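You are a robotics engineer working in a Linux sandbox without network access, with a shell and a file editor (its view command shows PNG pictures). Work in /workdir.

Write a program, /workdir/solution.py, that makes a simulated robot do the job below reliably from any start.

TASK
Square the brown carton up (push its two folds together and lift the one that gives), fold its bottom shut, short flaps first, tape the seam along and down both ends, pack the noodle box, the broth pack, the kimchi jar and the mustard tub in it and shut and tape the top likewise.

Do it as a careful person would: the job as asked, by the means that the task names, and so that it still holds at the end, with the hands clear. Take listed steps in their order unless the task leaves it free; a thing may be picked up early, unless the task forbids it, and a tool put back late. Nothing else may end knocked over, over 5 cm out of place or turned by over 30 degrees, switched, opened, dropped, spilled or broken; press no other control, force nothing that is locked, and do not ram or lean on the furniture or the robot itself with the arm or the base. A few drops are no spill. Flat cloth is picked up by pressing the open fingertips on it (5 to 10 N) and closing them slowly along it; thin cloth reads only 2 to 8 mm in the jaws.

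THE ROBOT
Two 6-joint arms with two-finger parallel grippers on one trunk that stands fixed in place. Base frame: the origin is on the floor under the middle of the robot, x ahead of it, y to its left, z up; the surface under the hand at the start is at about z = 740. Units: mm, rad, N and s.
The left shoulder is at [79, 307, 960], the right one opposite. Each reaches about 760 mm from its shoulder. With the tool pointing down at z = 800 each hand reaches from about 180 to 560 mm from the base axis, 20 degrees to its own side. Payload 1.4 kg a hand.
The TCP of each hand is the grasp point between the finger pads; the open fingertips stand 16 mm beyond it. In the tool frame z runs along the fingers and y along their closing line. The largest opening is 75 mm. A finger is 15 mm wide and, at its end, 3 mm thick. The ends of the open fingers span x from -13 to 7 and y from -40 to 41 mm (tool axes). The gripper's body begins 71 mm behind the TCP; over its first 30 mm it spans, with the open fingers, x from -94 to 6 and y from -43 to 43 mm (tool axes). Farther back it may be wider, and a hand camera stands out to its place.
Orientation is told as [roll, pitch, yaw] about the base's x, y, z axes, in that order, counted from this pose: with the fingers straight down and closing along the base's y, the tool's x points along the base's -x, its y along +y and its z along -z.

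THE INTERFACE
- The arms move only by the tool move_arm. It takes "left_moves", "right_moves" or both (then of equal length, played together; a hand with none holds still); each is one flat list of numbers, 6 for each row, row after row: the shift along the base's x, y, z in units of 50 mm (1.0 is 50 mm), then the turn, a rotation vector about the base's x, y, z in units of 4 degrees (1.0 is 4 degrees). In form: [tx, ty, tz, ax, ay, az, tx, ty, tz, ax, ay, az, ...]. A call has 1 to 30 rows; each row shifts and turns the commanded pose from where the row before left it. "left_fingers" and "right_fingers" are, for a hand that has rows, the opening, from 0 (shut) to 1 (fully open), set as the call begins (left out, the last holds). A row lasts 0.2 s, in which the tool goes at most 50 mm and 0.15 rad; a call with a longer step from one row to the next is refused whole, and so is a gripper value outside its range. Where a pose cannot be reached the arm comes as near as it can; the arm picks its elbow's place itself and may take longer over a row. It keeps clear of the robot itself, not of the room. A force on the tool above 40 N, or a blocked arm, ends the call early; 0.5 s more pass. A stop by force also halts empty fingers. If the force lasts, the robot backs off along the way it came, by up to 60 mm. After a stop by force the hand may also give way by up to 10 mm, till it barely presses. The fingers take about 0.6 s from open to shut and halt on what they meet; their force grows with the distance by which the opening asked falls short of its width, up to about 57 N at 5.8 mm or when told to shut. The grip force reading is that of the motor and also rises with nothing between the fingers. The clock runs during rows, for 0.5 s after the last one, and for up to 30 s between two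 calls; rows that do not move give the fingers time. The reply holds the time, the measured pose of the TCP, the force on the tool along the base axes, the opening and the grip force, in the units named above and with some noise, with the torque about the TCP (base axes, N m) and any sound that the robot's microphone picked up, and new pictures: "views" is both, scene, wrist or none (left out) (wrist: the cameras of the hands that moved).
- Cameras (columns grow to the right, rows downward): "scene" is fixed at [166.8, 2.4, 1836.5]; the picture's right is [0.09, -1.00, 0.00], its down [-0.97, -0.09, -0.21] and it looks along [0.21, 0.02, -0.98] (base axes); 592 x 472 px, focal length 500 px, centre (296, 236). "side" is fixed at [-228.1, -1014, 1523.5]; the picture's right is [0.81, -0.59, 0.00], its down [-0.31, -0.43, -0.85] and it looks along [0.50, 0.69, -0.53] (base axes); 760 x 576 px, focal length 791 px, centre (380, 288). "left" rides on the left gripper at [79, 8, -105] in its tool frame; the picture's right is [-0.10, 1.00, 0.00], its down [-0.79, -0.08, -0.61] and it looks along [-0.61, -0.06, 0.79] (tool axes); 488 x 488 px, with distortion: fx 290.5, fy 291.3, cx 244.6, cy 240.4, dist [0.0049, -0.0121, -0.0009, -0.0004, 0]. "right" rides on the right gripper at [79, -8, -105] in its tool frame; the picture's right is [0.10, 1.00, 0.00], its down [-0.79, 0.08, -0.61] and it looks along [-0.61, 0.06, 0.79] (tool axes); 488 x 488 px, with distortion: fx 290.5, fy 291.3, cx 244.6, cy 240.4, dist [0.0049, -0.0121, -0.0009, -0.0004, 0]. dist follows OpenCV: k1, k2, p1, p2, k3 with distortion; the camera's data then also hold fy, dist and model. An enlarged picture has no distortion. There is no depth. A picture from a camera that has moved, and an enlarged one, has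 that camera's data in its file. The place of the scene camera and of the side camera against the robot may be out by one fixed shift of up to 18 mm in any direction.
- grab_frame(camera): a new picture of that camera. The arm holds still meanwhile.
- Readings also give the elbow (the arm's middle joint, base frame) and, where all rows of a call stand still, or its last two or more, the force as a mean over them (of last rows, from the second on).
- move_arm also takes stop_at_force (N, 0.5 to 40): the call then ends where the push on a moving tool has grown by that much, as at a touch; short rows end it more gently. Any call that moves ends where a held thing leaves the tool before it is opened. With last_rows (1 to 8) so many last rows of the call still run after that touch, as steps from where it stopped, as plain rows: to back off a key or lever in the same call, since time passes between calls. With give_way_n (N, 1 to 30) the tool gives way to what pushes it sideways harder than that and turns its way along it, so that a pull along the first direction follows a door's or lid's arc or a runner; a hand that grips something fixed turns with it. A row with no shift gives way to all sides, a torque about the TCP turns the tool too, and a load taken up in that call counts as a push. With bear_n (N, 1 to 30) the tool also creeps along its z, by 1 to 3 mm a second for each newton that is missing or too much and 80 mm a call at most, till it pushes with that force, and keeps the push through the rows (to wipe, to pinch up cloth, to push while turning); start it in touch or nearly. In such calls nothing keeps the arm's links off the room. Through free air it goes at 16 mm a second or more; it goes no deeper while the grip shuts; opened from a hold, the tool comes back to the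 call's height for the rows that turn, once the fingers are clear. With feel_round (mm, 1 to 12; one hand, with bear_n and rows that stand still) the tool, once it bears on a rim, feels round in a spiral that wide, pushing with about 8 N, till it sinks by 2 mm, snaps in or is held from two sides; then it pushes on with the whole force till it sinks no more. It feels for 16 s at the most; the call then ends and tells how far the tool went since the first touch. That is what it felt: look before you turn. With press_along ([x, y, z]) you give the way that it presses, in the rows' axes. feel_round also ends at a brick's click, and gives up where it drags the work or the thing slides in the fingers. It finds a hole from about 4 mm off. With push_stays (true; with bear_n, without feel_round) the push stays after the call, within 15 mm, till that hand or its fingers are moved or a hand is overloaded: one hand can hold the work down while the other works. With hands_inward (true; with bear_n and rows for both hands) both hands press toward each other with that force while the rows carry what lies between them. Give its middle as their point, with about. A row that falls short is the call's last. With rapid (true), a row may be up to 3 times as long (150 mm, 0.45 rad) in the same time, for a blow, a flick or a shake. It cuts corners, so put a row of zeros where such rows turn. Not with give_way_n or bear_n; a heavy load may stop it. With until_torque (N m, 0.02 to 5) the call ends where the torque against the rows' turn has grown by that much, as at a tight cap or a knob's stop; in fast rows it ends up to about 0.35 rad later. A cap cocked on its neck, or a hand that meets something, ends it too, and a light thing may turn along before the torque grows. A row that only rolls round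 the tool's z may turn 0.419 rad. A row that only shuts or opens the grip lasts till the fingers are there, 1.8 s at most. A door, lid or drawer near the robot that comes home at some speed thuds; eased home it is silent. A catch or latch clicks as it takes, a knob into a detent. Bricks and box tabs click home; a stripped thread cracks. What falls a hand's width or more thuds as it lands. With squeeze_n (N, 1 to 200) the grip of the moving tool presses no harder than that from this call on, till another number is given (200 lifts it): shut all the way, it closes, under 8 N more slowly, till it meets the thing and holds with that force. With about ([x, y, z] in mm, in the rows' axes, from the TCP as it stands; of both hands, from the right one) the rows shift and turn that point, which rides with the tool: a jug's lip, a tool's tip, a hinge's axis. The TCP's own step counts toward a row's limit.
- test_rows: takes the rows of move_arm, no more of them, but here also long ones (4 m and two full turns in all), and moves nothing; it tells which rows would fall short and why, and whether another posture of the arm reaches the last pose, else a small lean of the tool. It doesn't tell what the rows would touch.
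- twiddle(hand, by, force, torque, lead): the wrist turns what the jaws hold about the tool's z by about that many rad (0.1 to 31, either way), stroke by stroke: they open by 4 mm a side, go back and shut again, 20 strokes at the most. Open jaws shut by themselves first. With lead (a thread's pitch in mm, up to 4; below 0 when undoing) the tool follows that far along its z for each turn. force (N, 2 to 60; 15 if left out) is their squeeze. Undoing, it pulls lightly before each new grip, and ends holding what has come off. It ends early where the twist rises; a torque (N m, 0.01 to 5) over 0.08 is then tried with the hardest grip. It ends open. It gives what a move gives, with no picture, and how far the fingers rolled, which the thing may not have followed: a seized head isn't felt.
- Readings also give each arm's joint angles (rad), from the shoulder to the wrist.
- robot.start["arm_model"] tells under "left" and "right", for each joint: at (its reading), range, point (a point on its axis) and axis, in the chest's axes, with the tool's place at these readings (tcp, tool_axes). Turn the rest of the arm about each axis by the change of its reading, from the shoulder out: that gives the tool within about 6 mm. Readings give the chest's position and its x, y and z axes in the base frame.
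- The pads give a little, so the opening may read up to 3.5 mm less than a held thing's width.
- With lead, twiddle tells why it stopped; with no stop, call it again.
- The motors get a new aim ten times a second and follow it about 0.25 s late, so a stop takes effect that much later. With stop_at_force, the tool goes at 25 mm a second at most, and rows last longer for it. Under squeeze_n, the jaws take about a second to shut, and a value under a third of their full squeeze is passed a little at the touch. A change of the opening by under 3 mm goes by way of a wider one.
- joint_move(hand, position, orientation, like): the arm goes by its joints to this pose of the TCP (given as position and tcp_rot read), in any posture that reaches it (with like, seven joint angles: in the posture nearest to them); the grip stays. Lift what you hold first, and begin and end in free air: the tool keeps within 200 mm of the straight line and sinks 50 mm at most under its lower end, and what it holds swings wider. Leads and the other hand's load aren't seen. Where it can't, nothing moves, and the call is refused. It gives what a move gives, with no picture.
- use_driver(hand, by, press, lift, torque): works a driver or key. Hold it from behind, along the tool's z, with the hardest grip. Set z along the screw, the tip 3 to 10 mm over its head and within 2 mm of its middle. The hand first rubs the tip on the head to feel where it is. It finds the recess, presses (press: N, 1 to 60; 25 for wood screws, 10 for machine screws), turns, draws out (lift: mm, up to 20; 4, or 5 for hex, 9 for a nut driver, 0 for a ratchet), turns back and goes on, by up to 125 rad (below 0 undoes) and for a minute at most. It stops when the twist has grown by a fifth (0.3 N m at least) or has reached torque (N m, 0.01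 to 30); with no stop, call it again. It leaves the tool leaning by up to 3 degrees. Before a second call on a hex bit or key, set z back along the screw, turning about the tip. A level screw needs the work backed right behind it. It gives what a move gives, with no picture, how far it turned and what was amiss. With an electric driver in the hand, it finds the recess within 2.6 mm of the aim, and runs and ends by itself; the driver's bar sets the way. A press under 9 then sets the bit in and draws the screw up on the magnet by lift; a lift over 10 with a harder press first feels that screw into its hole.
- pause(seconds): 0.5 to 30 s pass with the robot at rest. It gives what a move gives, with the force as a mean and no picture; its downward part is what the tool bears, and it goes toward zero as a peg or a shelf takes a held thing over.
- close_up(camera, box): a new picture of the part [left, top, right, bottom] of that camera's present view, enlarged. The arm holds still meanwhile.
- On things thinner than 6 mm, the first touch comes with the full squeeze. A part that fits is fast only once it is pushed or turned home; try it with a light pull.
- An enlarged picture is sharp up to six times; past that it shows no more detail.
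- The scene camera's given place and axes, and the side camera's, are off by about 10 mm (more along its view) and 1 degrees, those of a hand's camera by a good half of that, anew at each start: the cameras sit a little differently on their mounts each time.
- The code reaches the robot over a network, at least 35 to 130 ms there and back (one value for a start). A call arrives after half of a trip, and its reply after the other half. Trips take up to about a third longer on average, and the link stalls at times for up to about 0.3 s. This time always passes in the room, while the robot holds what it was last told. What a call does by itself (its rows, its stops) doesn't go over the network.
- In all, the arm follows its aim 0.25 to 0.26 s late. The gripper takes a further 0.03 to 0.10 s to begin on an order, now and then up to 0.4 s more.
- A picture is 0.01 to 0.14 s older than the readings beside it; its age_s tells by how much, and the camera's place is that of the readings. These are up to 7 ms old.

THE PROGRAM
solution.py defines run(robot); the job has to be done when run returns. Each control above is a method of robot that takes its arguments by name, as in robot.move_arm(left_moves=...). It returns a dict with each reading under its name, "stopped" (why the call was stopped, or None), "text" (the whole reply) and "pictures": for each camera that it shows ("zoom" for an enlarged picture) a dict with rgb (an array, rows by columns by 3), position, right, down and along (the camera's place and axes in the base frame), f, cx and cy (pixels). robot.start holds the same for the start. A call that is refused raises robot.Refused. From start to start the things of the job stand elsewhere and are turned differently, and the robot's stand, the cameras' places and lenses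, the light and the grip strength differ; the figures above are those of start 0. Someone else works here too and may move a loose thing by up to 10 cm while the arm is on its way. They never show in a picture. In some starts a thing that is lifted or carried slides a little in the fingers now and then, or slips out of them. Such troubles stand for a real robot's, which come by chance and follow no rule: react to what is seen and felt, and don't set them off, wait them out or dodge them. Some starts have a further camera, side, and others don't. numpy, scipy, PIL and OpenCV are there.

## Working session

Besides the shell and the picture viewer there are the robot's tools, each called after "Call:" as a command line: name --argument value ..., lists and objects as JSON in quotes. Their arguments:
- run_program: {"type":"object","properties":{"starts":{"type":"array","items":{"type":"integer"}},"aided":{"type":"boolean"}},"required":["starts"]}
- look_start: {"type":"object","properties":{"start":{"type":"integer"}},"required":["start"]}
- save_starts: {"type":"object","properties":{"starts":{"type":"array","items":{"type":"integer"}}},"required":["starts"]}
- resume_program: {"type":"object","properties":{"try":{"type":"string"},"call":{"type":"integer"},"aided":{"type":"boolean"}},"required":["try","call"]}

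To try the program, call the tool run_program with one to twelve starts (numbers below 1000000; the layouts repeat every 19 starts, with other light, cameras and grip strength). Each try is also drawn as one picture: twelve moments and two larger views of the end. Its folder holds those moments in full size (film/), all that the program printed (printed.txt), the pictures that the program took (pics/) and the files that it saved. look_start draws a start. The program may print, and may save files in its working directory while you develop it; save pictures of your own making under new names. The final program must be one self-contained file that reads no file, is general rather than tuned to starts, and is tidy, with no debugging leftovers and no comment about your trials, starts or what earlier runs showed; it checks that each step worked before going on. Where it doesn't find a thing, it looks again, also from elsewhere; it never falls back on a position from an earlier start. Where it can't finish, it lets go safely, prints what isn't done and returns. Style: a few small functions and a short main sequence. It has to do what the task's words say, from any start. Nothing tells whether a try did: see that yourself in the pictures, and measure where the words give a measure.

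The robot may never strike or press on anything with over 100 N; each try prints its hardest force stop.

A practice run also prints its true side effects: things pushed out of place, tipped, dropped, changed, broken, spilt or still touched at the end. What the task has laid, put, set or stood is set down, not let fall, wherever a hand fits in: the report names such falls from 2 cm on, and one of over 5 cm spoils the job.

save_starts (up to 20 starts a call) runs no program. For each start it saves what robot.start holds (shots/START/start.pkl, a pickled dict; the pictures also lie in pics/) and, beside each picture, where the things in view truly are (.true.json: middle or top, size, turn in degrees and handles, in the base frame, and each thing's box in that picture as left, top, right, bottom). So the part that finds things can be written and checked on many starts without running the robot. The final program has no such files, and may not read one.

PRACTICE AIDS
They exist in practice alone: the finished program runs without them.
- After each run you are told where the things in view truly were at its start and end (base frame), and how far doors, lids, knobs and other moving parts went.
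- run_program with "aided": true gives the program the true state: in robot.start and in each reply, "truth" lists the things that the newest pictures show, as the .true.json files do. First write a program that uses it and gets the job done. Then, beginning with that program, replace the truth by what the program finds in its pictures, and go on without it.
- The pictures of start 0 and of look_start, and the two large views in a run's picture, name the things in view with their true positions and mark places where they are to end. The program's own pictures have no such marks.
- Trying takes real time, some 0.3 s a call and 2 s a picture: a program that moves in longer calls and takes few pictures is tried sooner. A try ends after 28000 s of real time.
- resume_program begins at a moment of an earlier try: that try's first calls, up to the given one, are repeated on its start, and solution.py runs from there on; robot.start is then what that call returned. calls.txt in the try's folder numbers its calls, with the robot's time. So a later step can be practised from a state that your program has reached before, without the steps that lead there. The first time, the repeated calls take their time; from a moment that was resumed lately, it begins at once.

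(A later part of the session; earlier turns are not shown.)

```bash
cd /workdir && cat src/carton.py
```

```text
# ---------------------------------------------------------------- making the carton

def choose_station(scene):
    """Where the carton is to stand: between the table's edge and the leaflet, clear of the gun, and within both arms' reach."""
    def x_of(line):
        return line.origin[0] + (line.origin[1] + 150) * line.along[1]

    x = max(x_of(scene.edge) + 125, np.clip(x_of(scene.leaflet) - 150, 370, 400))
    reach = SHOULDER['left'][1] - np.sqrt(580 ** 2 - (x - SHOULDER['left'][0]) ** 2)
    scene.station = Frame(x, max(reach, scene.carton.origin[1] - 20, scene.gun.home.world(Gun.ROLL)[1] + 260), 90)


def drag(scene, goal):
    """Slide the flat carton to a goal, with a fingertip of each hand pressing on it."""
    rig, flat = scene.rig, scene.carton
    spots = {hand: vec(125 * hand.sign, np.clip((flat.at(125 * hand.sign)[0] - 340) / -flat.across[0], -105, 0), 9)
             for hand in rig.hands}

    def on_card(hand, share, lift, pull=0):
        P, ahead = (flat.toward(goal, k).world(spots[hand]) + lift * Z for k in (share, share + 0.1))
        R = hand.leaned(P, aim(slant(hand.outward(P), 15 * (hand.sign > 0)), -hand.outward(P)))
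        return hand.pose(P, R, pull * unit(ahead - P))

    rig.gather(on_card, (0, 130), 0, 0)
    rig.both(on_card, (0, 16))
    rig.both(on_card, *[(0, 16)] * 14, *[(k / 6, 16, 3.5) for k in range(7)], (1, 16), speed=75, bear_n=6, press_along=DOWNWARD)
    rig.play({hand: [(hand.p + 40 * Z, hand.R)] for hand in rig.hands})
    rig.sync()
    rig.both(on_card, (1, 130))
    scene.carton = goal


def lay_ready(scene):
    """Make room round the flat carton and lay it straight before the station."""
    x, y, _ = scene.station.origin
    goal = Frame(x, max(scene.carton.origin[1], y - 105, scene.gun.home.world(Gun.ROLL)[1] + 322), 90)
    for _ in range(4):
        flat = scene.carton
        left, near, _ = goal.local(flat.origin)
        ready = -14 < left < 28 and abs(near) < 24 and abs(flat.azimuth - 90) < 6
        end = flat if ready else goal
        fold, swept = end.moved(FLAT.size[0] / 2), [Zone(flat.toward(end, k / 3), *FLAT.size[:2], margin=15) for k in range(4)]
        opened = [Zone(fold.moved(b=-25), 150, 190), Zone(fold.moved(-sidestep(scene, end)), 210, 290), turning_zone(scene)]
        clear(scene, swept + opened, within=0 if ready else 8)
        if ready:
            return scene.carton
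        drag(scene, goal.moved(4))
        scene.find_carton()
    raise Failed('the flat carton would not slide into place')


def sidestep(scene, flat):
    """How far the carton is pulled to the right while it opens."""
    return np.clip(flat.origin[1] + SHORT / 2 - scene.station.origin[1], 0, 90)


def opening(hand, fold, R, side, deg, squeeze, down=0, ahead=0):
    """The aim that holds the carton's right fold, which lay at fold, opened by an angle."""
    P = fold + SHORT * ((cos(2) - cos(deg)) * side + (sin(deg) - sin(2)) * Z)
    diagonal = unit((LONG + SHORT * cos(deg)) * side - SHORT * sin(deg) * Z)
    return hand.pose(P, R, squeeze * diagonal - down * Z + ahead * side)


def pry(hand, post, table, R, side):
    """Push the right fold toward the post and lift it till it gives; gives where it lay.
    Pushed too low, the carton rises shut; too high, the finger slips over the fold."""
    def advance(*angles, speed=40):
        hand.go(*[opening(hand, fold, R, side, deg, np.interp(deg, (20, 40), (22, 7))) for deg in angles], speed=speed)
        return (hand.where() - fold) @ side

    height, step, last = 9.0, 2.2, 0
    for _ in range(6):
        hand.settle(table + height * Z, R)
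        while (post - hand.where()) @ side > 392:
            hand.touch(((post - hand.where()) @ side - 345) * side, 3)
        fold = hand.where()
        held = (post - fold) @ side > 355 and advance(2) < 32 and advance(4, 7, 12, 20, speed=20) < 50
        if held and advance(25, 30, 35, 40, 45) > 46:
            return fold
        table = table + ((post - table) @ side - 402) * side
        if held:
            advance(35, 25, 15, 8, 2)
        else:
            hand.go(hand.pose(hand.where() + 20 * Z, R), hand.pose(table + 45 * Z, R), speed=100)
        way = 1 if held else -1
        step /= 2 if way == -last else 1
        height, last = height + way * step, way
    raise Failed('neither fold would give')


def square_up(scene):
    """The left hand stands as a post at one fold; the right one pushes the other fold against it and lifts it."""
    flat, rig = lay_ready(scene), scene.rig
    left, right, side = rig.left, rig.right, flat.along
    axes = {hand: aim(-0.3 * flat.across - 0.38 * hand.sign * side - 0.85 * Z, flat.across) for hand in rig.hands}

    def beside(hand, height):
        return hand.pose(flat.at(hand.sign * (FLAT.size[0] / 2 + 17), 0, height), axes[hand])

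    def opened(*how):
        return opening(right, fold, axes[right], side, *how)

    rig.gather(beside, [150], 4, 0)
    rig.both(beside, [24])
    table = right.lower(40, 5)
    right.leave(20 * Z)
    left.lower(40, 5)
    post = left.lower(15, 15, push_stays=True)
    check(max(table[2], post[2]) < TABLE + 22, 'the fingers did not meet the table')
    fold = pry(right, post, table, axes[right], side)
    right.go(*[opened(deg, 7) for deg in range(50, 71, 5)], speed=60)
    left.leave(20 * Z)
    step = -sidestep(scene, flat) * side
    rig.play({hand: [(hand.p + step, hand.R)] for hand in rig.hands}, speed=60)
    fold = fold + step
    right.go(*[opened(deg, 5, (deg - 70) * 0.4) for deg in range(75, 91, 5)], speed=60)
    left.leave(25 * side + 40 * Z)
    left.shift(100 * side + 120 * Z)
    right.go(*[opened(deg, 0, 8 - (deg - 90) / 12.5, (140 - deg) / 20) for deg in range(95, 136, 5)], speed=60)
    for deg in (140, 145):
        if right.read('force')[2] < 17:
            right.go(opened(deg, 0, 4), speed=60)
    rig.pause(8)
    right.go(*[opened(deg, 0, np.interp(deg, (90, 135), (0, 5))) for deg in range(140, 89, -5)], speed=60)
    right.leave(60 * Z - 30 * side)
    scene.carton = Frame(*(fold + (SHORT + LONG / 2) * side)[:2], flat.azimuth)


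def stand_up(scene, height):
    """Pinch the lying carton's upper near flap and stand the carton on its far end, at the station."""
    clear(scene, [turning_zone(scene)])
    hand, tube, half = scene.rig.left, scene.carton, (height + FLAP) / 2
    first, last = tube.origin + half * X, scene.station.origin - OUTER_SHORT / 2 * X

    def axes(pitch):
        ahead = turn(Y, pitch) @ X
        return aim(ahead - Y, ahead + Y)

    def tipped(share, body, pitch, lift):
        hinge = first + share * (last - first) + turn(Y, body) @ vec(-height, 0, 155) + lift * Z
        return hand.pose(hinge - 52 * turn(Y, pitch) @ X + np.interp(body, (60, 80), (45, 58)) * Y, axes(pitch), point=TCP)

    P, back = tube.at(45, half, 155) + turn(Y, 45) @ vec(15, 0, 19), -60 * axes(45)[:, 2]
    hand.go(*hand.route(P + back, axes(45), P[2] + 70, TCP), jaws=OPENING)
    hand.go(hand.pose(P, axes(45), point=TCP), speed=100)
    hand.go(tipped(0, 8, 45, 0), jaws=0, speed=70, squeeze_n=200)
    hand.go(tipped(0.36, 20, 45, 8), tipped(0.7, 35, 48, 20), tipped(1, 55, 68, 20), speed=120)
    hand.go(tipped(1, 60, 72, 0), tipped(1, 70, 78, -1), tipped(1, 80, 81, -1), tipped(1, 90, 84, 0), speed=70)
    hand.grip(38)
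    hand.leave(-70 * hand.R[:, 2])
    hand.go(*hand.rise(TABLE + height + FLAP + 30))
    scene.carton = scene.station


def fold_short_flaps(scene, height):
    """Each hand bends a short flap far past level and holds it there, so that it springs back to about level."""
    rig, top = scene.rig, scene.carton.moved(z=height)

    def on_flap(hand, deg, r=56):
        out = hand.sign * top.along
        normal = cos(deg) * out + sin(deg) * Z
        P = top.at(hand.sign * (LONG / 2 - r * sin(deg)), 0, r * cos(deg) - CARD) + 8 * normal
        z = slant(-out, np.interp(deg, (0, 90, 135, 160), (42, 40, 30, 18)), -top.across, np.interp(deg, (-25, 40), (12, 3)))
        return hand.pose(P, aim(z, out), -np.interp(deg, (-5, 15), (0, 3)) * normal)

    rig.gather(on_flap, (-30, 115), 49, 49)
    rig.both(on_flap, (-30, 62), [0], [20], [40], [65], [90], speed=80)
    rig.both(on_flap, [110], [130], [145], [156], stop_at_force=22)
    rig.pause(8)
    depth = max(top.local(hand.where())[2] for hand in rig.hands)
    rig.both(on_flap, [145], [130], [110], [90], [45], (10, 110), (-20, 130), speed=120)
    check(depth < -35, 'a short flap would not go in')
    scene.find_carton(folded(height, 0, 0) + folded(height, -8, -8))


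def fold_long_flaps(scene, height):
    """Each hand in turn bends a long flap down to level, so that it stays leaning in, while the other backs the carton up."""
    turn_to(scene, height, 90, 6, leeway=6)
    rig, top = scene.rig, scene.carton.moved(z=height)
    steps = (-7, 56), (0, 56, 3), (15, 55, 6), (42, 50, 6), (48, 30, 6), (46, 8, 7), (45, -3, 8)

    def on_flap(hand, inward, above, force=0, away=0):
        out, deg = -hand.sign * top.across, azimuth_of((abs(above), max(inward + 7, 0)))
        P = top.at(z=above) + (SHORT / 2 - inward) * out + away * (top.along if hand.sign > 0 else Z / 3)
        if hand.sign > 0:
            P = P + max(-7 - inward, 0) * out
            z = slant(-top.along, np.interp(deg, (0, 90), (64, 50)), out, np.interp(deg, (0, 60), (3, -10)))
        else:
            z = slant(-out, np.interp(deg, (0, 60), (38 if above > 0 else 32, 50)))
        return hand.pose(P, aim(z, top.across), -force * (cos(deg) * out + sin(deg) * Z))

    rig.gather(on_flap, (-35, 70, 0, 150), 0, OPENING)
    for hand, other, low, aside in ((rig.right, rig.left, 16, 30), (rig.left, rig.right, -18, 0)):
        rig.play({hand: [on_flap(hand, -30, 56)], other: [on_flap(other, -25, z, 0, aside) for z in (56, low)]}, speed=150)
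        rig.play({hand: [on_flap(hand, *step) for step in steps],
                  other: [on_flap(other, -7, low, force, aside) for force in (0, 3, 4.5, 3, 1, 0, 0)]}, speed=60)
        rig.pause(3)
        reached = top.local(hand.where())[2]
        rig.play({hand: [on_flap(hand, *step) for step in ((40, 30, 2), (25, 55), (5, 80), (-25, 80))],
                  other: [on_flap(other, -25, z, 0, aside) for z in (low, 56, 80)]}, speed=120)
        check(reached < 27, 'a long flap would not go down')
    rig.both(on_flap, (-10, 110, 0, 100))
    found = scene.find_carton(folded(height, 49, 49), folded(height, 0, 49), folded(height, 49, 0))
    check(abs(top.local(found.origin)[1]) < 35, 'a long flap would not give')


def swivel(scene, height, goal, force):
    """Squeeze the carton's ends between the fingertips and turn it on the table to a goal."""
    clear(scene, [turning_zone(scene)])
    rig, start = scene.rig, scene.carton

    def at_end(hand, share, gap, push=0, z=-25):
        box = start.toward(goal, share)
        lean, ahead = (31, 15) if hand.sign > 0 else np.array([25, 22]) + (box.azimuth - 90) / 55 * vec(-7.5, 30)
        fingers = slant(-hand.sign * box.along, lean, -box.across, ahead)
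        R = turn(fingers, 25 * (hand.sign > 0)) @ aim(fingers, box.across)
        return hand.pose(box.at(hand.sign * (116 + gap), 0, height + z), R, -hand.sign * push * box.along)

    rig.gather(at_end, (0, 45, 0, 90), 0, 0)
    rig.squeeze(at_end, [0], [[k / 6] for k in range(1, 7)], force, 90)
    rig.both(at_end, (1, 45, 0, 90))
    scene.carton = goal


def turn_to(scene, height, azimuth, force, leeway=0):
    """Bring the carton onto the station at an azimuth; each new try allows a little more."""
    goal = scene.station.moved(by=azimuth - 90)
    for k in range(leeway, leeway + 5):
        off = azimuth - scene.carton.azimuth
        if scene.carton.distance(goal) < 18 + 3 * k and abs(off) < 3.5 + k:
            return
        if k < leeway + 4:
            attempt(scene, swivel, height, goal.moved(by=np.clip(off, -2, 2)), force)
            scene.find_carton()
    raise Failed('the carton would not turn')


def lay_down(scene):
    """Lift the carton by two fingertips near its near wall, so that it swings onto its far wall, and set it down."""
    turn_to(scene, UPTURNED, 91, 6)
    rig, box = scene.rig, scene.carton

    def pivot(hand, share, across, z, pitch, gap, push):
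        place = box.toward(scene.station, share)
        ahead = cos(pitch) * -place.across - sin(pitch) * Z
        fingers = cos(36) * ahead - hand.sign * sin(36) * place.along
        R = turn(fingers, -25 * hand.sign) @ aim(fingers, np.cross(place.along, ahead))
        return hand.pose(place.at(hand.sign * (116 + gap), across, z), R, -hand.sign * push * place.along)

    rig.gather(pivot, (0, 20, 250, 55, 45, 0), 0, 0)
    steps = [(0, 17, 161, 64), (0.5, 24, 186, 78), (1, 20, 174, 88), (1, 18, 136, 88), (1, 0, 120, 95), (1, -22, 99, 100)]
    rig.squeeze(pivot, (0, 20, 132, 55), steps, 10, 80)
    rig.both(pivot, (1, -22, 250, 75, 50, 0))
    scene.carton = scene.station.moved(b=25)


def turn_over(scene):
    """Lay the carton on its side and stand it on its taped bottom, as far as the camera shows that to be needed."""
    on_side, on_end = lying(UPRIGHT), standing(UPRIGHT + FLAP)
    for _ in range(2 * TRIES + 1):
        if scene.state is on_side:
            if abs(scene.carton.azimuth - 90) > 14:
                turn_to(scene, OUTER_SHORT, 90, 6, leeway=7)
            attempt(scene, stand_up, UPRIGHT)
            scene.find_carton(on_end, on_side)
        elif scene.is_shut():
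            attempt(scene, lay_down)
            scene.find_carton(on_side, on_end)
        else:
            return
    raise Failed('the carton would not turn over')
```

```bash
cd /workdir && awk -F'#' '$1>=660 && $1<=1010' runs/081_start90/log.txt | grep -v "find_carton\|let_go\|back_off" | cut -c1-175; echo; awk -F'#' '$1>=660 && $1<=960' runs/081_start88/log.txt | grep -v "find_carton\|let_go\|back_off" | cut -c1-175
```

```text
674#306   wrist broth pa F(303,185,747|85) 0.93  true ([307.0, 180.0, 772.0], -94.0, 0)
676#308   wrist broth pa F(300,185,746|85) 0.91  true ([307.0, 180.0, 772.0], -94.0, 0)
681#311 pick_up r broth pack (0.00,[ 0  0 45],R) 965.50 -> None w55.8 mount[-2 -2  0]
684#312 pack broth pack FAILED Failed stopped in row 11 (right hand): the held thing left the tool; the commanded pose is now the measured one
700#320 find_packed broth pack -> None 
704#322   wrist broth pa F(299,142,735|97) 1.07  true ([280.0, 167.0, 772.0], -83.0, 0)
704#322   wrist broth pa F(303,139,733|101) 0.97 LYING[64 40 56] true ([280.0, 167.0, 772.0], -83.0, 0)
704#322   wrist broth pa F(313,128,720|100) 0.71 LYING[64 56 40] true ([280.0, 167.0, 772.0], -83.0, 0)
708#323 plan_move broth pack -> (F(296,120,740|-83),(0.00,[ 0  0 45],R),(0.00,[ 0  0 45],R)) 
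708#323 plan_move broth pack None -> (F(296,120,740|-83),(0.00,[ 0  0 45],R),(0.00,[ 0  0 45],R)) 
715#325   wrist broth pa F(279,140,727|95) 0.76  true ([280.0, 167.0, 772.0], -83.0, 0)
717#327   wrist broth pa F(275,141,727|-84) 0.78  true ([280.0, 167.0, 772.0], -83.0, 0)
723#330 pick_up l broth pack (0.00,[ 0  0 45],R) 875 None -> None w40.0 mount[-4 -0  4]
740#338 plan_move broth pack -> (F(296,120,740|-82),(0.00,[ 0  0 45],R),(0.00,[ 0  0 45],R)) 
740#338 plan_move broth pack None -> (F(296,120,740|-82),(0.00,[ 0  0 45],R),(0.00,[ 0  0 45],R)) 
747#340   wrist broth pa F(302,123,735|97) 1.00  true ([302.0, 146.0, 772.0], -83.0, 0)
749#342   wrist broth pa F(297,123,732|-81) 1.29  true ([302.0, 146.0, 772.0], -83.0, 0)
755#345 pick_up l broth pack (0.00,[ 0  0 45],R) 875 None -> None w40.0 mount[-4 -0  2]
772#353 pack broth pack FAILED Failed the right hand cannot grip the broth pack
774#355 plan_move broth pack -> (F(296,120,740|-83),(0.00,[ 0  0 45],R),(0.00,[ 0  0 45],R)) 
774#355 plan_move broth pack None -> (F(296,120,740|-83),(0.00,[ 0  0 45],R),(0.00,[ 0  0 45],R)) 
781#357   wrist broth pa F(302,119,736|96) 0.98  true ([303.0, 142.0, 772.0], -84.0, 0)
783#359   wrist broth pa F(298,120,733|96) 1.11  true ([303.0, 142.0, 772.0], -84.0, 0)
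789#362 pick_up l broth pack (0.00,[ 0  0 45],R) 875 None -> None w40.1 mount[-4 -0  4]
806#370 plan_move broth pack -> (F(296,120,740|-83),(0.00,[ 0  0 45],R),(0.00,[ 0  0 45],R)) 
806#370 plan_move broth pack None -> (F(296,120,740|-83),(0.00,[ 0  0 45],R),(0.00,[ 0  0 45],R)) 
813#372   wrist broth pa F(302,118,735|96) 1.01  true ([303.0, 142.0, 772.0], -83.0, 0)
815#374   wrist broth pa F(299,119,735|97) 1.04  true ([303.0, 142.0, 772.0], -83.0, 0)
821#377 pick_up l broth pack (0.00,[ 0  0 45],R) 875 None -> None w40.0 mount[-4 -0  2]
837#385 plan_move broth pack -> (F(296,120,740|-83),(0.00,[ 0  0 45],R),(0.00,[ 0  0 45],R)) 
837#385 plan_move broth pack None -> (F(296,120,740|-83),(0.00,[ 0  0 45],R),(0.00,[ 0  0 45],R)) 
844#387   wrist broth pa F(302,119,735|-84) 1.00  true ([303.0, 143.0, 772.0], -84.0, 0)
846#389   wrist broth pa F(297,120,733|-84) 1.08  true ([303.0, 143.0, 772.0], -84.0, 0)
853#392 pick_up l broth pack (0.00,[ 0  0 45],R) 875 None -> None w40.1 mount[-4 -0  3]
869#400 pack broth pack FAILED Failed the right hand cannot grip the broth pack
871#402 plan_move broth pack -> (F(296,120,740|-83),(0.00,[ 0  0 45],R),(0.00,[ 0  0 45],R)) 
871#402 plan_move broth pack None -> (F(296,120,740|-83),(0.00,[ 0  0 45],R),(0.00,[ 0  0 45],R)) 
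878#404   wrist broth pa F(303,118,735|-84) 1.00  true ([303.0, 142.0, 772.0], -83.0, 0)
880#406   wrist broth pa F(297,118,731|-81) 1.24  true ([303.0, 142.0, 772.0], -83.0, 0)
886#409 pick_up l broth pack (0.00,[ 0  0 45],R) 875 None -> None w40.0 mount[-4 -0  3]
903#417 plan_move broth pack -> (F(296,120,740|-84),(0.00,[ 0  0 45],R),(0.00,[ 0  0 45],R)) 
903#417 plan_move broth pack None -> (F(296,120,740|-84),(0.00,[ 0  0 45],R),(0.00,[ 0  0 45],R)) 
910#419   wrist broth pa F(302,119,735|95) 1.08  true ([302.0, 143.0, 772.0], -84.0, 0)
912#421   wrist broth pa F(296,119,731|-83) 1.08  true ([302.0, 143.0, 772.0], -84.0, 0)
918#424 pick_up l broth pack (0.00,[ 0  0 45],R) 875 None -> None w40.0 mount[-4 -0  4]
935#432 pack broth pack FAILED Failed the right hand cannot grip the broth pack
937#434 plan_move broth pack -> (F(296,120,740|-84),(0.00,[ 0  0 45],R),(0.00,[ 0  0 45],R)) 
937#434 plan_move broth pack None -> (F(296,120,740|-84),(0.00,[ 0  0 45],R),(0.00,[ 0  0 45],R)) 
944#436   wrist broth pa F(301,120,735|95) 1.03  true ([302.0, 143.0, 772.0], -85.0, 0)
946#438   wrist broth pa F(296,120,731|97) 1.10  true ([302.0, 143.0, 772.0], -85.0, 0)
952#441 pick_up l broth pack (0.00,[ 0  0 45],R) 875 None -> None w40.0 mount[-4 -0  4]
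969#449 plan_move broth pack -> (F(296,120,740|-88),(0.00,[ 0  0 45],R),(0.00,[ 0  0 45],R)) 
969#449 plan_move broth pack None -> (F(296,120,740|-88),(0.00,[ 0  0 45],R),(0.00,[ 0  0 45],R)) 
976#451   wrist broth pa F(302,120,735|-86) 1.04  true ([303.0, 143.0, 772.0], -86.0, 0)
978#453   wrist broth pa F(297,120,732|-84) 1.16  true ([303.0, 143.0, 772.0], -86.0, 0)
984#456 pick_up l broth pack (0.00,[ 0  0 45],R) 875 None -> None w40.1 mount[-3  0  3]

660#292   wrist broth pa F(672,57,744|50) 0.87  true ([664.0, 64.0, 772.0], -131.0, 0)
662#294   wrist broth pa F(686,40,721|63) 0.87  true ([664.0, 64.0, 772.0], -131.0, 0)
664#296   wrist broth pa F(682,50,726|47) 0.94  true ([663.0, 62.0, 772.0], -130.0, 0)
665#298   wrist broth pa F(682,46,728|-128) 1.01  true ([663.0, 62.0, 772.0], -130.0, 0)
671#301 pick_up l broth pack (4.00,[ 0  0 37],R) 875 None -> None w55.7 mount[14 -1  8]
674#302 pack broth pack FAILED Failed stopped in row 15 (left hand): the held thing left the tool; the commanded pose is now the measured one
685#309 find_packed broth pack -> None 
690#311   wrist broth pa F(510,45,736|59) 0.78  true ([502.0, 65.0, 760.0], -122.0, 90)
690#311   wrist broth pa F(529,35,727|56) 0.78 LYING[64 40 56] true ([502.0, 65.0, 760.0], -122.0, 90)
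690#311   wrist broth pa F(512,44,749|149) 0.83 LYING[64 56 40] true ([502.0, 65.0, 760.0], -122.0, 90)
695#312 plan_move broth pack -> (F(380,72,740|74),(1.00,[ 0  0 43],R),(1.00,[ 0  0 43],R)) 
695#312 plan_move broth pack None -> (F(380,72,740|74),(1.00,[ 0  0 43],R),(1.00,[ 0  0 43],R)) 
702#314   wrist broth pa F(508,53,731|59) 0.87  true ([502.0, 65.0, 760.0], -122.0, 90)
703#316   wrist broth pa F(511,52,721|60) 0.85  true ([502.0, 65.0, 760.0], -122.0, 90)
709#319 pick_up l broth pack (1.00,[ 0  0 43],R) 875 None -> None w55.2 mount[ 3 -2 -3]
735#330   wrist broth pa F(381,94,751|74) 0.79  true ([372.0, 86.0, 760.0], -107.0, 90)
736#332   wrist broth pa F(373,96,742|73) 0.85  true ([372.0, 86.0, 760.0], -107.0, 90)
738#334   wrist broth pa F(374,98,743|74) 0.77  true ([372.0, 86.0, 760.0], -107.0, 90)
744#337 pick_up r broth pack (0.00,[ 0  0 45],R) 965.50 FAILED Failed the fingers missed the broth pack
744#337 pack broth pack FAILED Failed the fingers missed the broth pack
760#345 find_packed broth pack -> None 
764#347   wrist broth pa F(386,66,729|71) 0.70  true ([372.0, 86.0, 760.0], -107.0, 90)
764#347   wrist broth pa F(378,65,747|-109) 0.62 LYING[64 40 56] true ([372.0, 86.0, 760.0], -107.0, 90)
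764#347   wrist broth pa F(388,59,731|-13) 0.83 LYING[64 56 40] true ([372.0, 86.0, 760.0], -107.0, 90)
764#347 plan_move broth pack (((0.00,[-4  0 16],R),(0.00,[ 0 -4 28],R)),((0.00,[-4  0 16],R),(0.00,[ 0 -4 28],R)),((0.70,[-3  0 16],R),(0.70,[ 0 -4 29],R)),((0.70,[-3  0 16],R
770#349   wrist broth pa F(402,65,739|169) 1.14 LYING[64 56 40] true ([372.0, 86.0, 760.0], -107.0, 90)
772#351   wrist broth pa F(397,63,735|-15) 1.18 LYING[64 56 40] true ([372.0, 86.0, 760.0], -107.0, 90)
778#354 pick_up l broth pack (0.70,[ 4 -0 17],R) 875 -> None w56.3 mount[ 0 -8 19]
801#364   wrist broth pa F(356,59,713|-2) 0.71  true ([345.0, 92.0, 772.0], -4.0, 0)
801#364   wrist broth pa F(362,53,705|-3) 0.79 LYING[64 40 56] true ([345.0, 92.0, 772.0], -4.0, 0)
801#364   wrist broth pa F(357,65,729|-3) 0.51 LYING[64 56 40] true ([345.0, 92.0, 772.0], -4.0, 0)
801#364 plan_move broth pack (((0.00,[-4  0 24],R),(0.00,[ 4  0 28],R)),((0.00,[-4  0 24],R),(0.00,[ 4  0 28],R)),((0.70,[-3  0 24],R),(0.70,[ 4  0 29],R)),((0.70,[-3  0 24],R
811#372 pick_up l broth pack (0.70,[ 4 -0 25],R) 875 FAILED Failed a pose was out of reach
811#372 pack broth pack FAILED Failed a pose was out of reach
822#379 find_packed broth pack -> None 
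826#381   wrist broth pa F(357,58,707|-2) 0.79  true ([345.0, 92.0, 772.0], -4.0, 0)
826#381   wrist broth pa F(362,52,699|-4) 0.95 LYING[64 40 56] true ([345.0, 92.0, 772.0], -4.0, 0)
826#381   wrist broth pa F(356,46,725|-2) 0.55 LYING[64 56 40] true ([345.0, 92.0, 772.0], -4.0, 0)
826#381 plan_move broth pack (((0.00,[-4  0 24],R),(0.00,[ 4  0 28],R)),((0.00,[-4  0 24],R),(0.00,[ 4  0 28],R)),((0.70,[-3  0 24],R),(0.70,[ 4  0 29],R)),((0.70,[-3  0 24],R
837#390 pick_up l broth pack (0.70,[ 4 -0 25],R) 875 FAILED Failed a pose was out of reach
837#390 pack broth pack FAILED Failed a pose was out of reach
848#397 find_packed broth pack -> None 
853#399   wrist broth pa F(356,65,726|-3) 0.79  true ([345.0, 92.0, 772.0], -4.0, 0)
853#399   wrist broth pa F(361,59,715|-3) 0.92 LYING[64 40 56] true ([345.0, 92.0, 772.0], -4.0, 0)
853#399   wrist broth pa F(356,53,741|-2) 0.57 LYING[64 56 40] true ([345.0, 92.0, 772.0], -4.0, 0)
853#399 plan_move broth pack (((0.00,[-4  0 24],R),(0.00,[ 4  0 28],R)),((0.00,[-4  0 24],R),(0.00,[ 4  0 28],R)),((0.70,[-3  0 24],R),(0.70,[ 4  0 29],R)),((0.70,[-3  0 24],R
864#407 pick_up l broth pack (0.70,[ 4 -0 25],R) 875 FAILED Failed a pose was out of reach
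864#407 pack broth pack FAILED Failed a pose was out of reach
874#414 find_packed broth pack -> None 
879#416   wrist broth pa F(355,67,731|-3) 0.76  true ([345.0, 92.0, 772.0], -4.0, 0)
879#416   wrist broth pa F(360,60,721|-3) 0.81 LYING[64 40 56] true ([345.0, 92.0, 772.0], -4.0, 0)
879#416   wrist broth pa F(356,53,744|-1) 0.55 LYING[64 56 40] true ([345.0, 92.0, 772.0], -4.0, 0)
884#417 plan_move broth pack -> (F(380,72,740|42),(0.00,[ 0  0 45],R),(0.00,[ 0  0 45],R)) 
884#417 plan_move broth pack None -> (F(380,72,740|42),(0.00,[ 0  0 45],R),(0.00,[ 0  0 45],R)) 
889#419   wrist broth pa F(349,78,737|-1) 0.89  true ([345.0, 92.0, 772.0], -4.0, 0)
891#421   wrist broth pa F(349,81,736|-1) 0.97  true ([345.0, 92.0, 772.0], -4.0, 0)
897#424 pick_up l broth pack (0.00,[ 0  0 45],R) 875 None -> None w40.0 mount[ 3 -1 -8]
920#435   wrist broth pa F(376,87,745|42) 0.94  true ([378.0, 78.0, 772.0], 40.0, 0)
922#437   wrist broth pa F(375,88,746|42) 0.94  true ([378.0, 78.0, 772.0], 40.0, 0)
928#440 pick_up r broth pack (0.00,[ 0  0 45],R) 965.50 -> None w55.7 mount[  8  -1 -13]
953#450 find_packed broth pack -> [ 371 -150  744] 
953#450 stow broth pack -> None [-13  -5   0]
953#450 find_packed broth pack -> [ 371 -150  744] 
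953#450 pack broth pack -> None 
955#451 ======== SAVED step 9
955#451 plan_move kimchi jar -> (F(416,84,740|-0),(0.00,[ 0  0 41],R),(0.00,[ 0  0 41],R)) 
955#451 plan_move kimchi jar None -> (F(416,84,740|-0),(0.00,[ 0  0 41],R),(0.00,[ 0  0 41],R)) 
```

```bash
cd /workdir && cat src/scene.py src/vision.py
```

```text
LONG, SHORT, WALL, FLAP, CARD = 220.0, 150.0, 112.0, 75.0, 3.5
OUTER_LONG, OUTER_SHORT = LONG + 2 * CARD, SHORT + 2 * CARD
UPRIGHT, UPTURNED = WALL + CARD, WALL + FLAP


def sheared(parts, way, angles):
    """One state of the carton: its shapes when it is out of square by these angles."""
    return [Shape([part + np.outer(part @ way, X) * np.tan(deg * RAD) for part in parts], 180, 'brown', 0.8, 'brown', 'not brown')
            for deg in angles]


def lying(height):
    """The carton on its side; height: from its far end to the hinges of the flaps at its near end."""
    return sheared([block(OUTER_LONG, height + FLAP, OUTER_SHORT)], -Z, (-3, 1, 5, 10))


def standing(height):
    return sheared([block(OUTER_LONG, OUTER_SHORT, height)], Y, (-3, 0, 3, 6, 9, 13))


def folded(height, *angles):
    """The carton with its short flaps in and its far and near long flap bent in by these angles."""
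    flaps = [np.array([(a, side * (OUTER_SHORT / 2 - r * sin(deg)), height + r * cos(deg))
                       for a in (-OUTER_LONG / 2, OUTER_LONG / 2) for r in (0, FLAP)]) for side, deg in zip((-1, 1), angles)]
    return sheared([block(OUTER_LONG, OUTER_SHORT, height), *flaps], Y, (-3, 2, 7))


def toppled(shape):
    """How a thing may look on its side, with its top ahead; and for each look the turn that tips it so."""
    turns = [turn(Y, 90) @ turn(Z, by) for by in ([0] if shape.period == 1 else [0, 90])]
    parts = [(shape.parts[0] - shape.size[2] / 2 * Z) @ tip.T for tip in turns]
    return {Shape([part - part[:, 2].min() * Z], 180, shape.colour, shape.share): tip for part, tip in zip(parts, turns)}


def finger(side, width):
    """The end of a finger, in the tool's frame."""
    ends = ((5, 17, 2.5), (-7, 17, 2.5), (5, -10, 7.5), (-31, -10, 7.5), (5, -24, 12.5), (-44, -24, 12.5))
    return np.array([(x, side * (width / 2 + y), z) for x, z, thick in ends for y in (0, thick)])


FLAT, = sheared([block(365, 261, 9)], Z, [0])
GROCERIES = {'noodle box': Shape([block(150, 48, 34)], 180, 'pale', 0.6),
             'broth pack': Shape([block(56, 40, 64)], 180, 'blue', 0.5),
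             'kimchi jar': Shape([drum(54, 60)], 1, 'red', 0.15),
             'mustard tub': Shape([drum(46, 40)], 1, 'yellow', 0.15)}
GUN = Shape([block(129, 21, 26, vec(7.5, 0, 16)), drum(72, 1, vec(130, 26, 54))], 360, 'red', 0.7, 'red', 'not red')
DROOP = vec(9, -8, 0)  # how far the tips of level hands hang back from their readings
PLATFORM = Zone(Frame(10, 0), 300, 860, 124, margin=4)
MAP = np.stack(np.broadcast_arrays(np.arange(0, 900, 5.0)[:, None], np.arange(-750, 650, 5.0), TABLE), -1)


def fingertip_offset(view, poses):
    """How far from these poses of the shut hands a picture shows their fingertips."""
    tips = np.vstack([finger(-1, 0), finger(1, 0)])
    rough, _ = view.slide(*view.outline([p + tips @ R.T for p, R in poses]), grid(48, 48, 3), 'grey', 2)
    fits = [view.fit([tips], p + rough, R, vec(15, 15, 0.01, 0.01, 0.01, 3), 12, 'grey', 'not grey') for p, R in poses]
    offsets = [seen - p for (seen, _, support), (p, _) in zip(fits, poses) if support > 0.4]
    check(offsets, 'the fingertips are not in sight')
    return np.mean(offsets, 0)


class Scene:
    """What the cameras have shown: the groceries still on the table, the carton, and where there is bare table."""

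    def __init__(self, rig):
        self.rig, self.shift, self.view = rig, ZERO, None
        self.things, self.fallen, self.errors, self.fetches = dict.fromkeys(GROCERIES), {}, {}, Counter()
        self.carton, self.state, self.shape = Frame(400, -200, 90), [FLAT], FLAT
        self.bare = np.zeros(MAP.shape[:2], bool)
        self.leaflet = self.edge = self.station = self.decoys = self.room = self.gun = None

    def look(self):
        """A new picture from the scene camera, with the arms out of the way."""
        self.rig.park()
        self.view = View(self.rig.picture('scene'), self.shift)
        if self.decoys is not None:
            self.view.ignore(self.decoys)

    def close_view(self, hand):
        """A picture from a hand's camera, which is placed by where it shows the open fingers."""
        hand.sync()
        view, p = View(self.rig.picture(hand.side)), hand.where(TCP)
        fingers = [finger(side, hand.width) - 8 * Z for side in (-1, 1)]
        seen, _, support = view.fit(fingers, p - hand.axes @ hand.mount, hand.axes, vec(12, 12, 12, 0.01, 0.01, 0.01), 14, 'dark', 'light')
        if support > 0.48:
            hand.mount = (p - seen) @ hand.axes
        view.origin = view.origin + hand.axes @ hand.mount
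        return view

    def search(self, hand, shapes, places):
        """Look for a thing with a hand's camera from above each of these places; gives the shape that fits and its place."""
        for place in places:
            out = hand.outward(place.origin)
            P = SHOULDER[hand.side] + out * min((place.origin - SHOULDER[hand.side]) @ out - 40, 380)
            hand.go(*hand.route(P, aim(place.origin - P, -out), P[2]), jaws=OPENING)
            view = self.close_view(hand)
            fits = [(*view.rate(shape, place, 200, 25, 3, doubt=0.5), shape) for shape in shapes]
            found, support, shape = max(fits, key=lambda fit: fit[1] + 0.08 * (fit[2] is shapes[0]))
            if support > 0.35:
                return shape, Frame(*found.origin[:2], found.azimuth).facing(place.azimuth, shape.period)
        return None, None

    def match_carton(self, state):
        """How badly the scene picture fits the carton in a state; and the shape and place that fit best."""
        def fitted(shape, guess):
            found, _ = self.view.match(shape, guess, 1, 0.01)
            return self.view.misfit(shape, found), shape, Frame(*found.origin[:2], found.azimuth)

        fits, azimuth = [fitted(state[0], self.carton)], self.carton.azimuth
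        if fits[0][0] > 3:
            guesses = [guess.facing(azimuth) for guess, _ in self.view.guesses(state[0], self.carton.origin, 200)]
            guesses += [guess.moved(by=azimuth - guess.azimuth) for guess in guesses[:1]]
            fits += [fitted(state[0], guess) for guess in guesses if abs(guess.azimuth - azimuth) < 65]
        place = min(fits, key=lambda fit: fit[0])[2]
        return min((fitted(shape, place) for shape in state), key=lambda fit: fit[0])

    def find_carton(self, likely=None, *others):
        """Look for the carton in its last state, or in a likely one unless another fits clearly better."""
        states = [likely or self.state, *others]
        for _ in range(2):
            self.look()
            fits = [self.match_carton(state) for state in states]
            best = int(np.argmin([fit[0] + 0.5 * (k > 0) for k, fit in enumerate(fits)]))
            if fits[best][0] < 8.5:
                self.state, (_, self.shape, self.carton) = states[best], fits[best]
                self.find_groceries()
                return self.carton
        raise Failed('the carton is not in any shape that it should have')

    def is_shut(self):
        """Whether the last picture shows the carton's top as one even face, without a dark gap."""
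        light = self.view.sample('lightness', self.view.project(self.carton.moved(z=self.shape.size[2]).world(grid(90, 50, 10))[None]))
        return np.ptp(np.percentile(light, (3, 97))) < 0.8

    def find_inside(self, shape, place):
        """Where near a place a thing stands in the carton, by the far edges of its top; or None."""
        def fitted(by):
            points, normals = self.view.outline([place.moved(by=by).world(shape.parts[0])])
            top = points[:, 2] > place.origin[2] + shape.size[2] - 1
            return self.view.slide(points[top], normals[top], grid(36, 24, 1.5) @ self.carton.axes.T, shape.colour, 1.2)

        offset, share = max(map(fitted, (0, -3, 3, -6, 6)), key=lambda fit: fit[1])
        return place.origin + offset if share > 0.3 else None

    def find_groceries(self):
        """Note where the scene picture shows groceries and bare table; a hidden or unmoved thing keeps its last place."""
        self.bare |= self.view.sample('table', self.view.project(MAP)) > 0.5
        for name, last in self.things.items():
            found = self.view.find(GROCERIES[name], last or Frame(430, 130), 150 if last else 330)
            if found and name not in self.fallen and (name != 'noodle box' or self.leaflet.local(found.origin)[0] < 60):
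                self.things[name] = last if last and last.distance(found) < 18 else Frame(*found.origin[:2], found.azimuth)
                self.mark_bare(GROCERIES[name], found)
        self.room = 5 * distance_transform_edt(self.bare)

    def mark_bare(self, shape, place):
        self.bare |= np.all(abs(place.local(MAP))[..., :2] < shape.size[:2] / 2 + 6, -1)

    def room_at(self, points):
        """How far these points are from the table's edge and from things that are no part of the job."""
        cells = np.round((points - MAP[0, 0])[:, :2] / 5).astype(int)
        return self.room[tuple(np.clip(cells, 0, np.array(self.bare.shape) - 1).T)].min()

    def place_camera(self):
        """Correct the scene camera's height by the flat carton's size, and its place by where it shows the fingertips."""
        self.look()
        flat = self.view.find(FLAT, self.carton, 300, depth=40)
        check(flat, 'the flat carton is not in sight')
        self.shift = self.shift + (TABLE - flat.origin[2]) * Z

        def profile(hand, height):
            P = vec(max(flat.origin[0], 380), flat.origin[1] + 25 + 75 * hand.sign, height)
            out = hand.outward(P)
            return hand.pose(P, aim(slant(out, 68), hand.sign * np.cross(Z, out)))

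        self.rig.gather(profile, [940], 0, 0)
        self.rig.both(profile, [860])
        view = View(self.rig.picture('scene'), self.shift)
        poses = [(hand.where(TCP), hand.axes) for hand in self.rig.hands]
        self.rig.both(profile, [940])
        self.shift = self.shift - fingertip_offset(view, poses) - DROOP

    def find_decoys(self):
        """Note what else than the flat carton looks brown."""
        brown = np.maximum(self.view.masks['brown'], self.view.masks['tape'])
        corners = self.view.project(self.carton.world(block(*FLAT.size + (20, 20, 0))))
        cv2.fillConvexPoly(brown, cv2.convexHull(corners.astype(np.int32)), 0)
        self.decoys = cv2.dilate(cv2.morphologyEx(brown, cv2.MORPH_OPEN, np.ones((2, 2))), np.ones((5, 5))) > 0

    def find_limits(self):
        """Find the foot of the leaflet behind the flat carton, and the table's near edge."""
        x, y, _ = self.carton.origin
        pixels, xs, ys = self.view.project(MAP), MAP[:, 0, 0], MAP[0, :, 1]
        table = self.view.sample('table', pixels)
        ended = (uniform_filter1d(table + self.view.sample('brown', pixels), 3, axis=0) < 0.3) & (xs > x + 100)[:, None]
        right, left = (np.median(xs[ended.argmax(0)][abs(ys - y - side) < 60]) - 5 for side in (-100, 50))
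        self.leaflet = Frame((left + right) / 2, y - 25, np.clip(azimuth_of((150, right - left)), -9, 9))
        beside = (table > 0.5) & (abs(ys - y) < 400)
        self.edge = self.leaflet.moved(np.percentile(self.leaflet.local(MAP[beside])[:, 0], 0.5))


# ---------------------------------------------------------------- seeing

class Shape:
    """How a thing looks: its convex parts, the turn after which they look the same, its own colour and
    that colour's share of it, and the colours inside and outside its outline."""

    def __init__(self, parts, period, colour, share, inside='thing', outside='table'):
        self.parts, self.period, self.colour, self.share = parts, period, colour, share
        self.inside, self.outside = inside, outside
        self.size = np.ptp(np.vstack(parts), axis=0)


class View:
    """A picture with its camera, sorted by colour."""

    def __init__(self, picture, shift=ZERO):
        self.origin = picture['position'] + shift
        self.axes = np.column_stack([picture[k] for k in ('right', 'down', 'along')])
        self.lens = np.array([[picture['f'], 0, picture['cx']], [0, picture.get('fy', picture['f']), picture['cy']], Z])
        rgb = picture['rgb']
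        if picture.get('dist') is not None:
            rgb = cv2.undistort(rgb, self.lens, np.array(picture['dist'], float))
        r, g, b = np.log(cv2.GaussianBlur(rgb.astype(np.float32), (0, 0), 0.7) + 12).transpose(2, 0, 1)
        green, warm, light = g - (r + b) / 2, (r - b) / 2, (r + g + b) / 3
        white = (abs(green) < 0.04) & (abs(warm) < 0.12) & (light > 4)
        if white.mean() > 0.003:
            warm = warm - np.median(warm[white])
        table = (green > 0.1) & (abs(warm) < 0.1)
        light = light - (np.median(light[table]) if table.mean() > 0.01 else np.percentile(light, 70))
        table = (green - warm > np.interp(light, (-1, 0, 0.3), (0.1, 0.075, 0.04))) & (green + warm > 0.03) & (abs(warm) < 0.15)
        dark = (light < -0.35) & ~table & (abs(warm) < 0.13) & (green > -0.1)
        red = (green < -0.12) & (warm > 0.15)
        brown = (warm > 0.12) & (green > -0.06) & (green < 0.16) & ~table
        grey = (light < 0.1) & ~table & (abs(warm) < 0.1) & (green > -0.1)
        masks = {'table': table, 'dark': dark, 'light': ~dark, 'thing': ~table & ~dark, 'grey': grey, 'not grey': ~grey,
                 'red': red, 'not red': ~red & ~dark, 'brown': brown, 'not brown': ~brown,
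                 'pale': (light > -0.1) & ~table & (abs(warm - 0.03) < 0.12) & (green > -0.05),
                 'tape': (warm > 0.25) & (green > 0.08) & (green < 0.62 * warm),
                 'blue': warm < -0.17, 'yellow': (green > 0.16) & (warm > 0.2), 'lightness': light}
        self.masks = {name: mask.astype(np.float32) for name, mask in masks.items()}

    def project(self, P):
        seen = (P - self.origin) @ self.axes @ self.lens.T
        return seen[..., :2] / np.maximum(seen[..., 2:], 1)

    def sample(self, mask, pixels):
        return cv2.remap(self.masks[mask], pixels.astype(np.float32), None, cv2.INTER_LINEAR)

    def outline(self, parts):
        """Points along the common outline of convex parts, and the way out at each in the picture."""
        points, normals, hulls = [], [], []
        for part in parts:
            pixels = self.project(part).astype(np.float32)
            hull = cv2.convexHull(pixels, returnPoints=False).ravel()
            hulls.append(pixels[hull])
            for i, j in zip(hull, np.roll(hull, -1)):
                step = pixels[j] - pixels[i]
                count = int(np.clip(norm(step) / 3, 1, 60))
                points += [part[i] + (part[j] - part[i]) * (k + 0.5) / count for k in range(count)]
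                normals += [unit((step[1], -step[0]))] * count
        points, normals = np.array(points), np.array(normals)
        outer = [all(cv2.pointPolygonTest(hull, tuple(pixel), False) < 0 for hull in hulls) for pixel in self.project(points) + 3 * normals]
        return points[outer], normals[outer]

    def ignore(self, decoys):
        """Leave out pixels that are brown without the carton; count glare between card, and all that card encloses, as carton."""
        card = np.maximum(self.masks['brown'], self.masks['tape']) * ~decoys
        faces = cv2.morphologyEx(card, cv2.MORPH_OPEN, np.ones((15, 15)))
        card = np.maximum(card, cv2.morphologyEx(faces, cv2.MORPH_CLOSE, np.ones((35, 35))) * (1 - self.masks['table']) * self.masks['light'])
        card = binary_fill_holes(cv2.morphologyEx(card, cv2.MORPH_CLOSE, np.ones((5, 5)))) | decoys
        self.masks['brown'], self.masks['not brown'] = (card & ~decoys).astype(np.float32), (~card).astype(np.float32)

    def edges(self, pixels, normals, reach, inside, outside):
        """How far out from each pixel the inside gives way to the outside, and whether it does."""
        steps = np.arange(-reach - 4, reach + 4.1, 0.5)
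        lines = pixels[:, None] + steps[:, None] * normals[:, None]
        inner, outer = (uniform_filter1d(self.sample(mask, lines), 5) for mask in (inside, outside))
        score = inner[:, :-12] * outer[:, 12:] * (1 - 0.25 * abs(steps[6:-6]) / reach)
        best = steps[6:-6][score.argmax(1)]
        weight = score ** 4 * (abs(steps[6:-6] - best[:, None]) < 4) + 1e-9
        return weight @ steps[6:-6] / weight.sum(1), score.max(1) > 0.5

    def slide(self, points, normals, offsets, mask, step):
        """The offset that puts most points of an outline on the border of a mask, and their share."""
        pixels = self.project(points + offsets[:, None])
        shares = (self.sample(mask, pixels - step * normals) * (1 - self.sample(mask, pixels + step * normals))).mean(1)
        return offsets[shares.argmax()], shares.max()

    def fit(self, parts, origin, axes, spread, reach, inside, outside):
        """Shift and turn a model till its outline lies on edges; spread: how far (mm, degrees) it may be off.
        Gives its origin, its axes and the share of its outline that was found."""
        def posed(points, x):
            return origin + x[:3] + (points - origin) @ Rotation.from_rotvec(x[3:] * RAD).as_matrix().T

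        parts, x = [origin + part @ axes.T for part in parts], np.zeros(6)
        pixel = norm(origin - self.origin) / self.lens[0, 0]
        for share in (1, 1, 0.6, 0.4, 0.25, 0.15, 0.1):
            points, normals = self.outline([posed(part, x) for part in parts])
            pixels = self.project(points)
            width = max(3.0, round(share * reach / pixel))
            gaps, found = self.edges(pixels, normals, width, inside, outside)
            points = origin + (points - origin - x[:3]) @ Rotation.from_rotvec(x[3:] * RAD).as_matrix()
            slopes = np.column_stack([((self.project(posed(points, x + d)) - pixels) * normals).sum(1) for d in np.eye(6)])
            step, prior = np.zeros(6), np.diag(30 / np.square(spread))
            for _ in range(4):
                weights = found / (1 + np.square((gaps - slopes @ step) / (0.4 * width)))
                step = np.linalg.solve(slopes.T * weights @ slopes + prior, slopes.T @ (weights * gaps) - prior @ x)
            x = x + step
        visible = np.mean(sum(self.sample(mask, pixels[:, None]) for mask in (inside, outside)) > 0.5)
        support = np.mean(found & (abs(gaps - slopes @ step) < max(1.5, 2.5 / pixel))) / max(visible, 0.75)
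        return origin + x[:3], Rotation.from_rotvec(x[3:] * RAD).as_matrix() @ axes, support

    def guesses(self, shape, near, radius):
        """The likeliest places of a shape within a radius, with their scores, from a map of the picture at its height."""
        cell = max(3.0, shape.size[:2].min() / 25)
        extent = int(np.linalg.norm(np.vstack(shape.parts)[:, :2], axis=1).max() / cell) + 6
        span = np.arange(-int(radius / cell) - extent, int(radius / cell) + extent + 1) * cell
        grid = np.stack(np.broadcast_arrays(near[0] + span, near[1] + span[:, None], TABLE + 0.7 * shape.size[2]), -1)
        maps = [self.sample(name, self.project(grid)) for name in (shape.colour, shape.inside, shape.outside)]
        azimuths, scores = np.arange(0, shape.period, 10), []
        for azimuth in azimuths:
            body = np.zeros((2 * extent + 1,) * 2, np.float32)
            for part in shape.parts:
                corners = np.round((part @ turn(Z, azimuth).T)[:, :2] / cell + extent).astype(np.int32)
                cv2.fillConvexPoly(body, cv2.convexHull(corners), 1)
            rim = cv2.dilate(body, np.ones((9, 9))) - cv2.dilate(body, np.ones((3, 3)))
            colour, filled, free = (cv2.filter2D(m, -1, kernel / kernel.sum()) for m, kernel in zip(maps, (body, body, rim)))
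            scores.append(np.minimum(colour / shape.share, 1) * filled ** 2 * (0.2 + free))
        best, guesses = np.max(scores, 0) * (np.hypot(span, span[:, None]) <= radius), []
        while best.max() > 0.15 and len(guesses) < 3:
            i, j = np.unravel_index(best.argmax(), best.shape)
            guesses.append((Frame(*grid[i, j, :2], azimuths[np.argmax([s[i, j] for s in scores])]), float(best[i, j])))
            cv2.circle(best, (int(j), int(i)), extent // 2, 0, -1)
        return guesses

    def match(self, shape, guess, depth, tilt):
        """The place near a guess where a shape fits, and the share of its outline found there."""
        spread, top = vec(30, 30, depth, tilt, tilt, 15), shape.size[2]
        origin, axes, support = self.fit(shape.parts, guess.origin, guess.axes, spread, 12 + top / 8, shape.inside, shape.outside)
        x, y, z = origin + top * (axes[:, 2] - Z)
        return Frame(x, y, azimuth_of(axes[:, 0]), z), support

    def misfit(self, shape, place):
        """How wide (pixels) the border is, on average, in which a shape at a place and the picture differ."""
        body = np.zeros_like(self.masks[shape.inside])
        for part in shape.parts:
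            cv2.fillConvexPoly(body, cv2.convexHull(np.round(16 * self.project(place.world(part))).astype(np.int32)), 1, shift=4)
        round_it = cv2.dilate(body, np.ones((61, 61))) - body
        return (body * self.masks[shape.outside] + round_it * self.masks[shape.inside]).sum() / (4 * np.sqrt(body.sum() + 1))

    def isolated(self, shape):
        """The shape as told from any background by the convex patches of its own colour."""
        own = cv2.morphologyEx(cv2.morphologyEx(self.masks[shape.colour], cv2.MORPH_OPEN, np.ones((2, 2))), cv2.MORPH_CLOSE, np.ones((7, 7)))
        for contour in cv2.findContours(own.astype(np.uint8), cv2.RETR_EXTERNAL, cv2.CHAIN_APPROX_SIMPLE)[0]:
            cv2.fillConvexPoly(own, cv2.convexHull(contour), 1)
        self.masks['patch'], self.masks['no patch'] = own, (1 - own) * self.masks['light']
        return Shape(shape.parts, shape.period, shape.colour, shape.share, 'patch', 'no patch')

    def best_match(self, shape, near, radius, depth, tilt):
        guesses = self.guesses(shape, near.origin, radius)
        if guesses and shape.period > 1:
            guess, score = guesses[0]
            guesses += [(guess.moved(by=by), score) for by in (near.azimuth - guess.azimuth, shape.period / 2)]
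        matches = [(*self.match(shape, guess, depth, tilt), score) for guess, score in guesses]
        return max(matches, key=lambda m: m[1] * m[2], default=(None, 0, 0))[:2]

    def rate(self, shape, near, radius, depth=1, tilt=0.01, doubt=0):
        """Where a shape fits best, and the share of its outline found; depth and tilt: how far the table may seem out of place.
        If that share is under doubt against the table, the shape is also looked for by its own colour."""
        matches = [self.best_match(shape, near, radius, depth, tilt)]
        if matches[0][1] < doubt:
            matches.append(self.best_match(self.isolated(shape), near, radius, depth, tilt))
        return max(matches, key=lambda m: m[1])

    def find(self, shape, near, *how, **options):
        """Where a shape stands, or None."""
        frame, support = self.rate(shape, near, *how, **options)
        return frame.facing(near.azimuth, shape.period) if support > 0.3 else None
```

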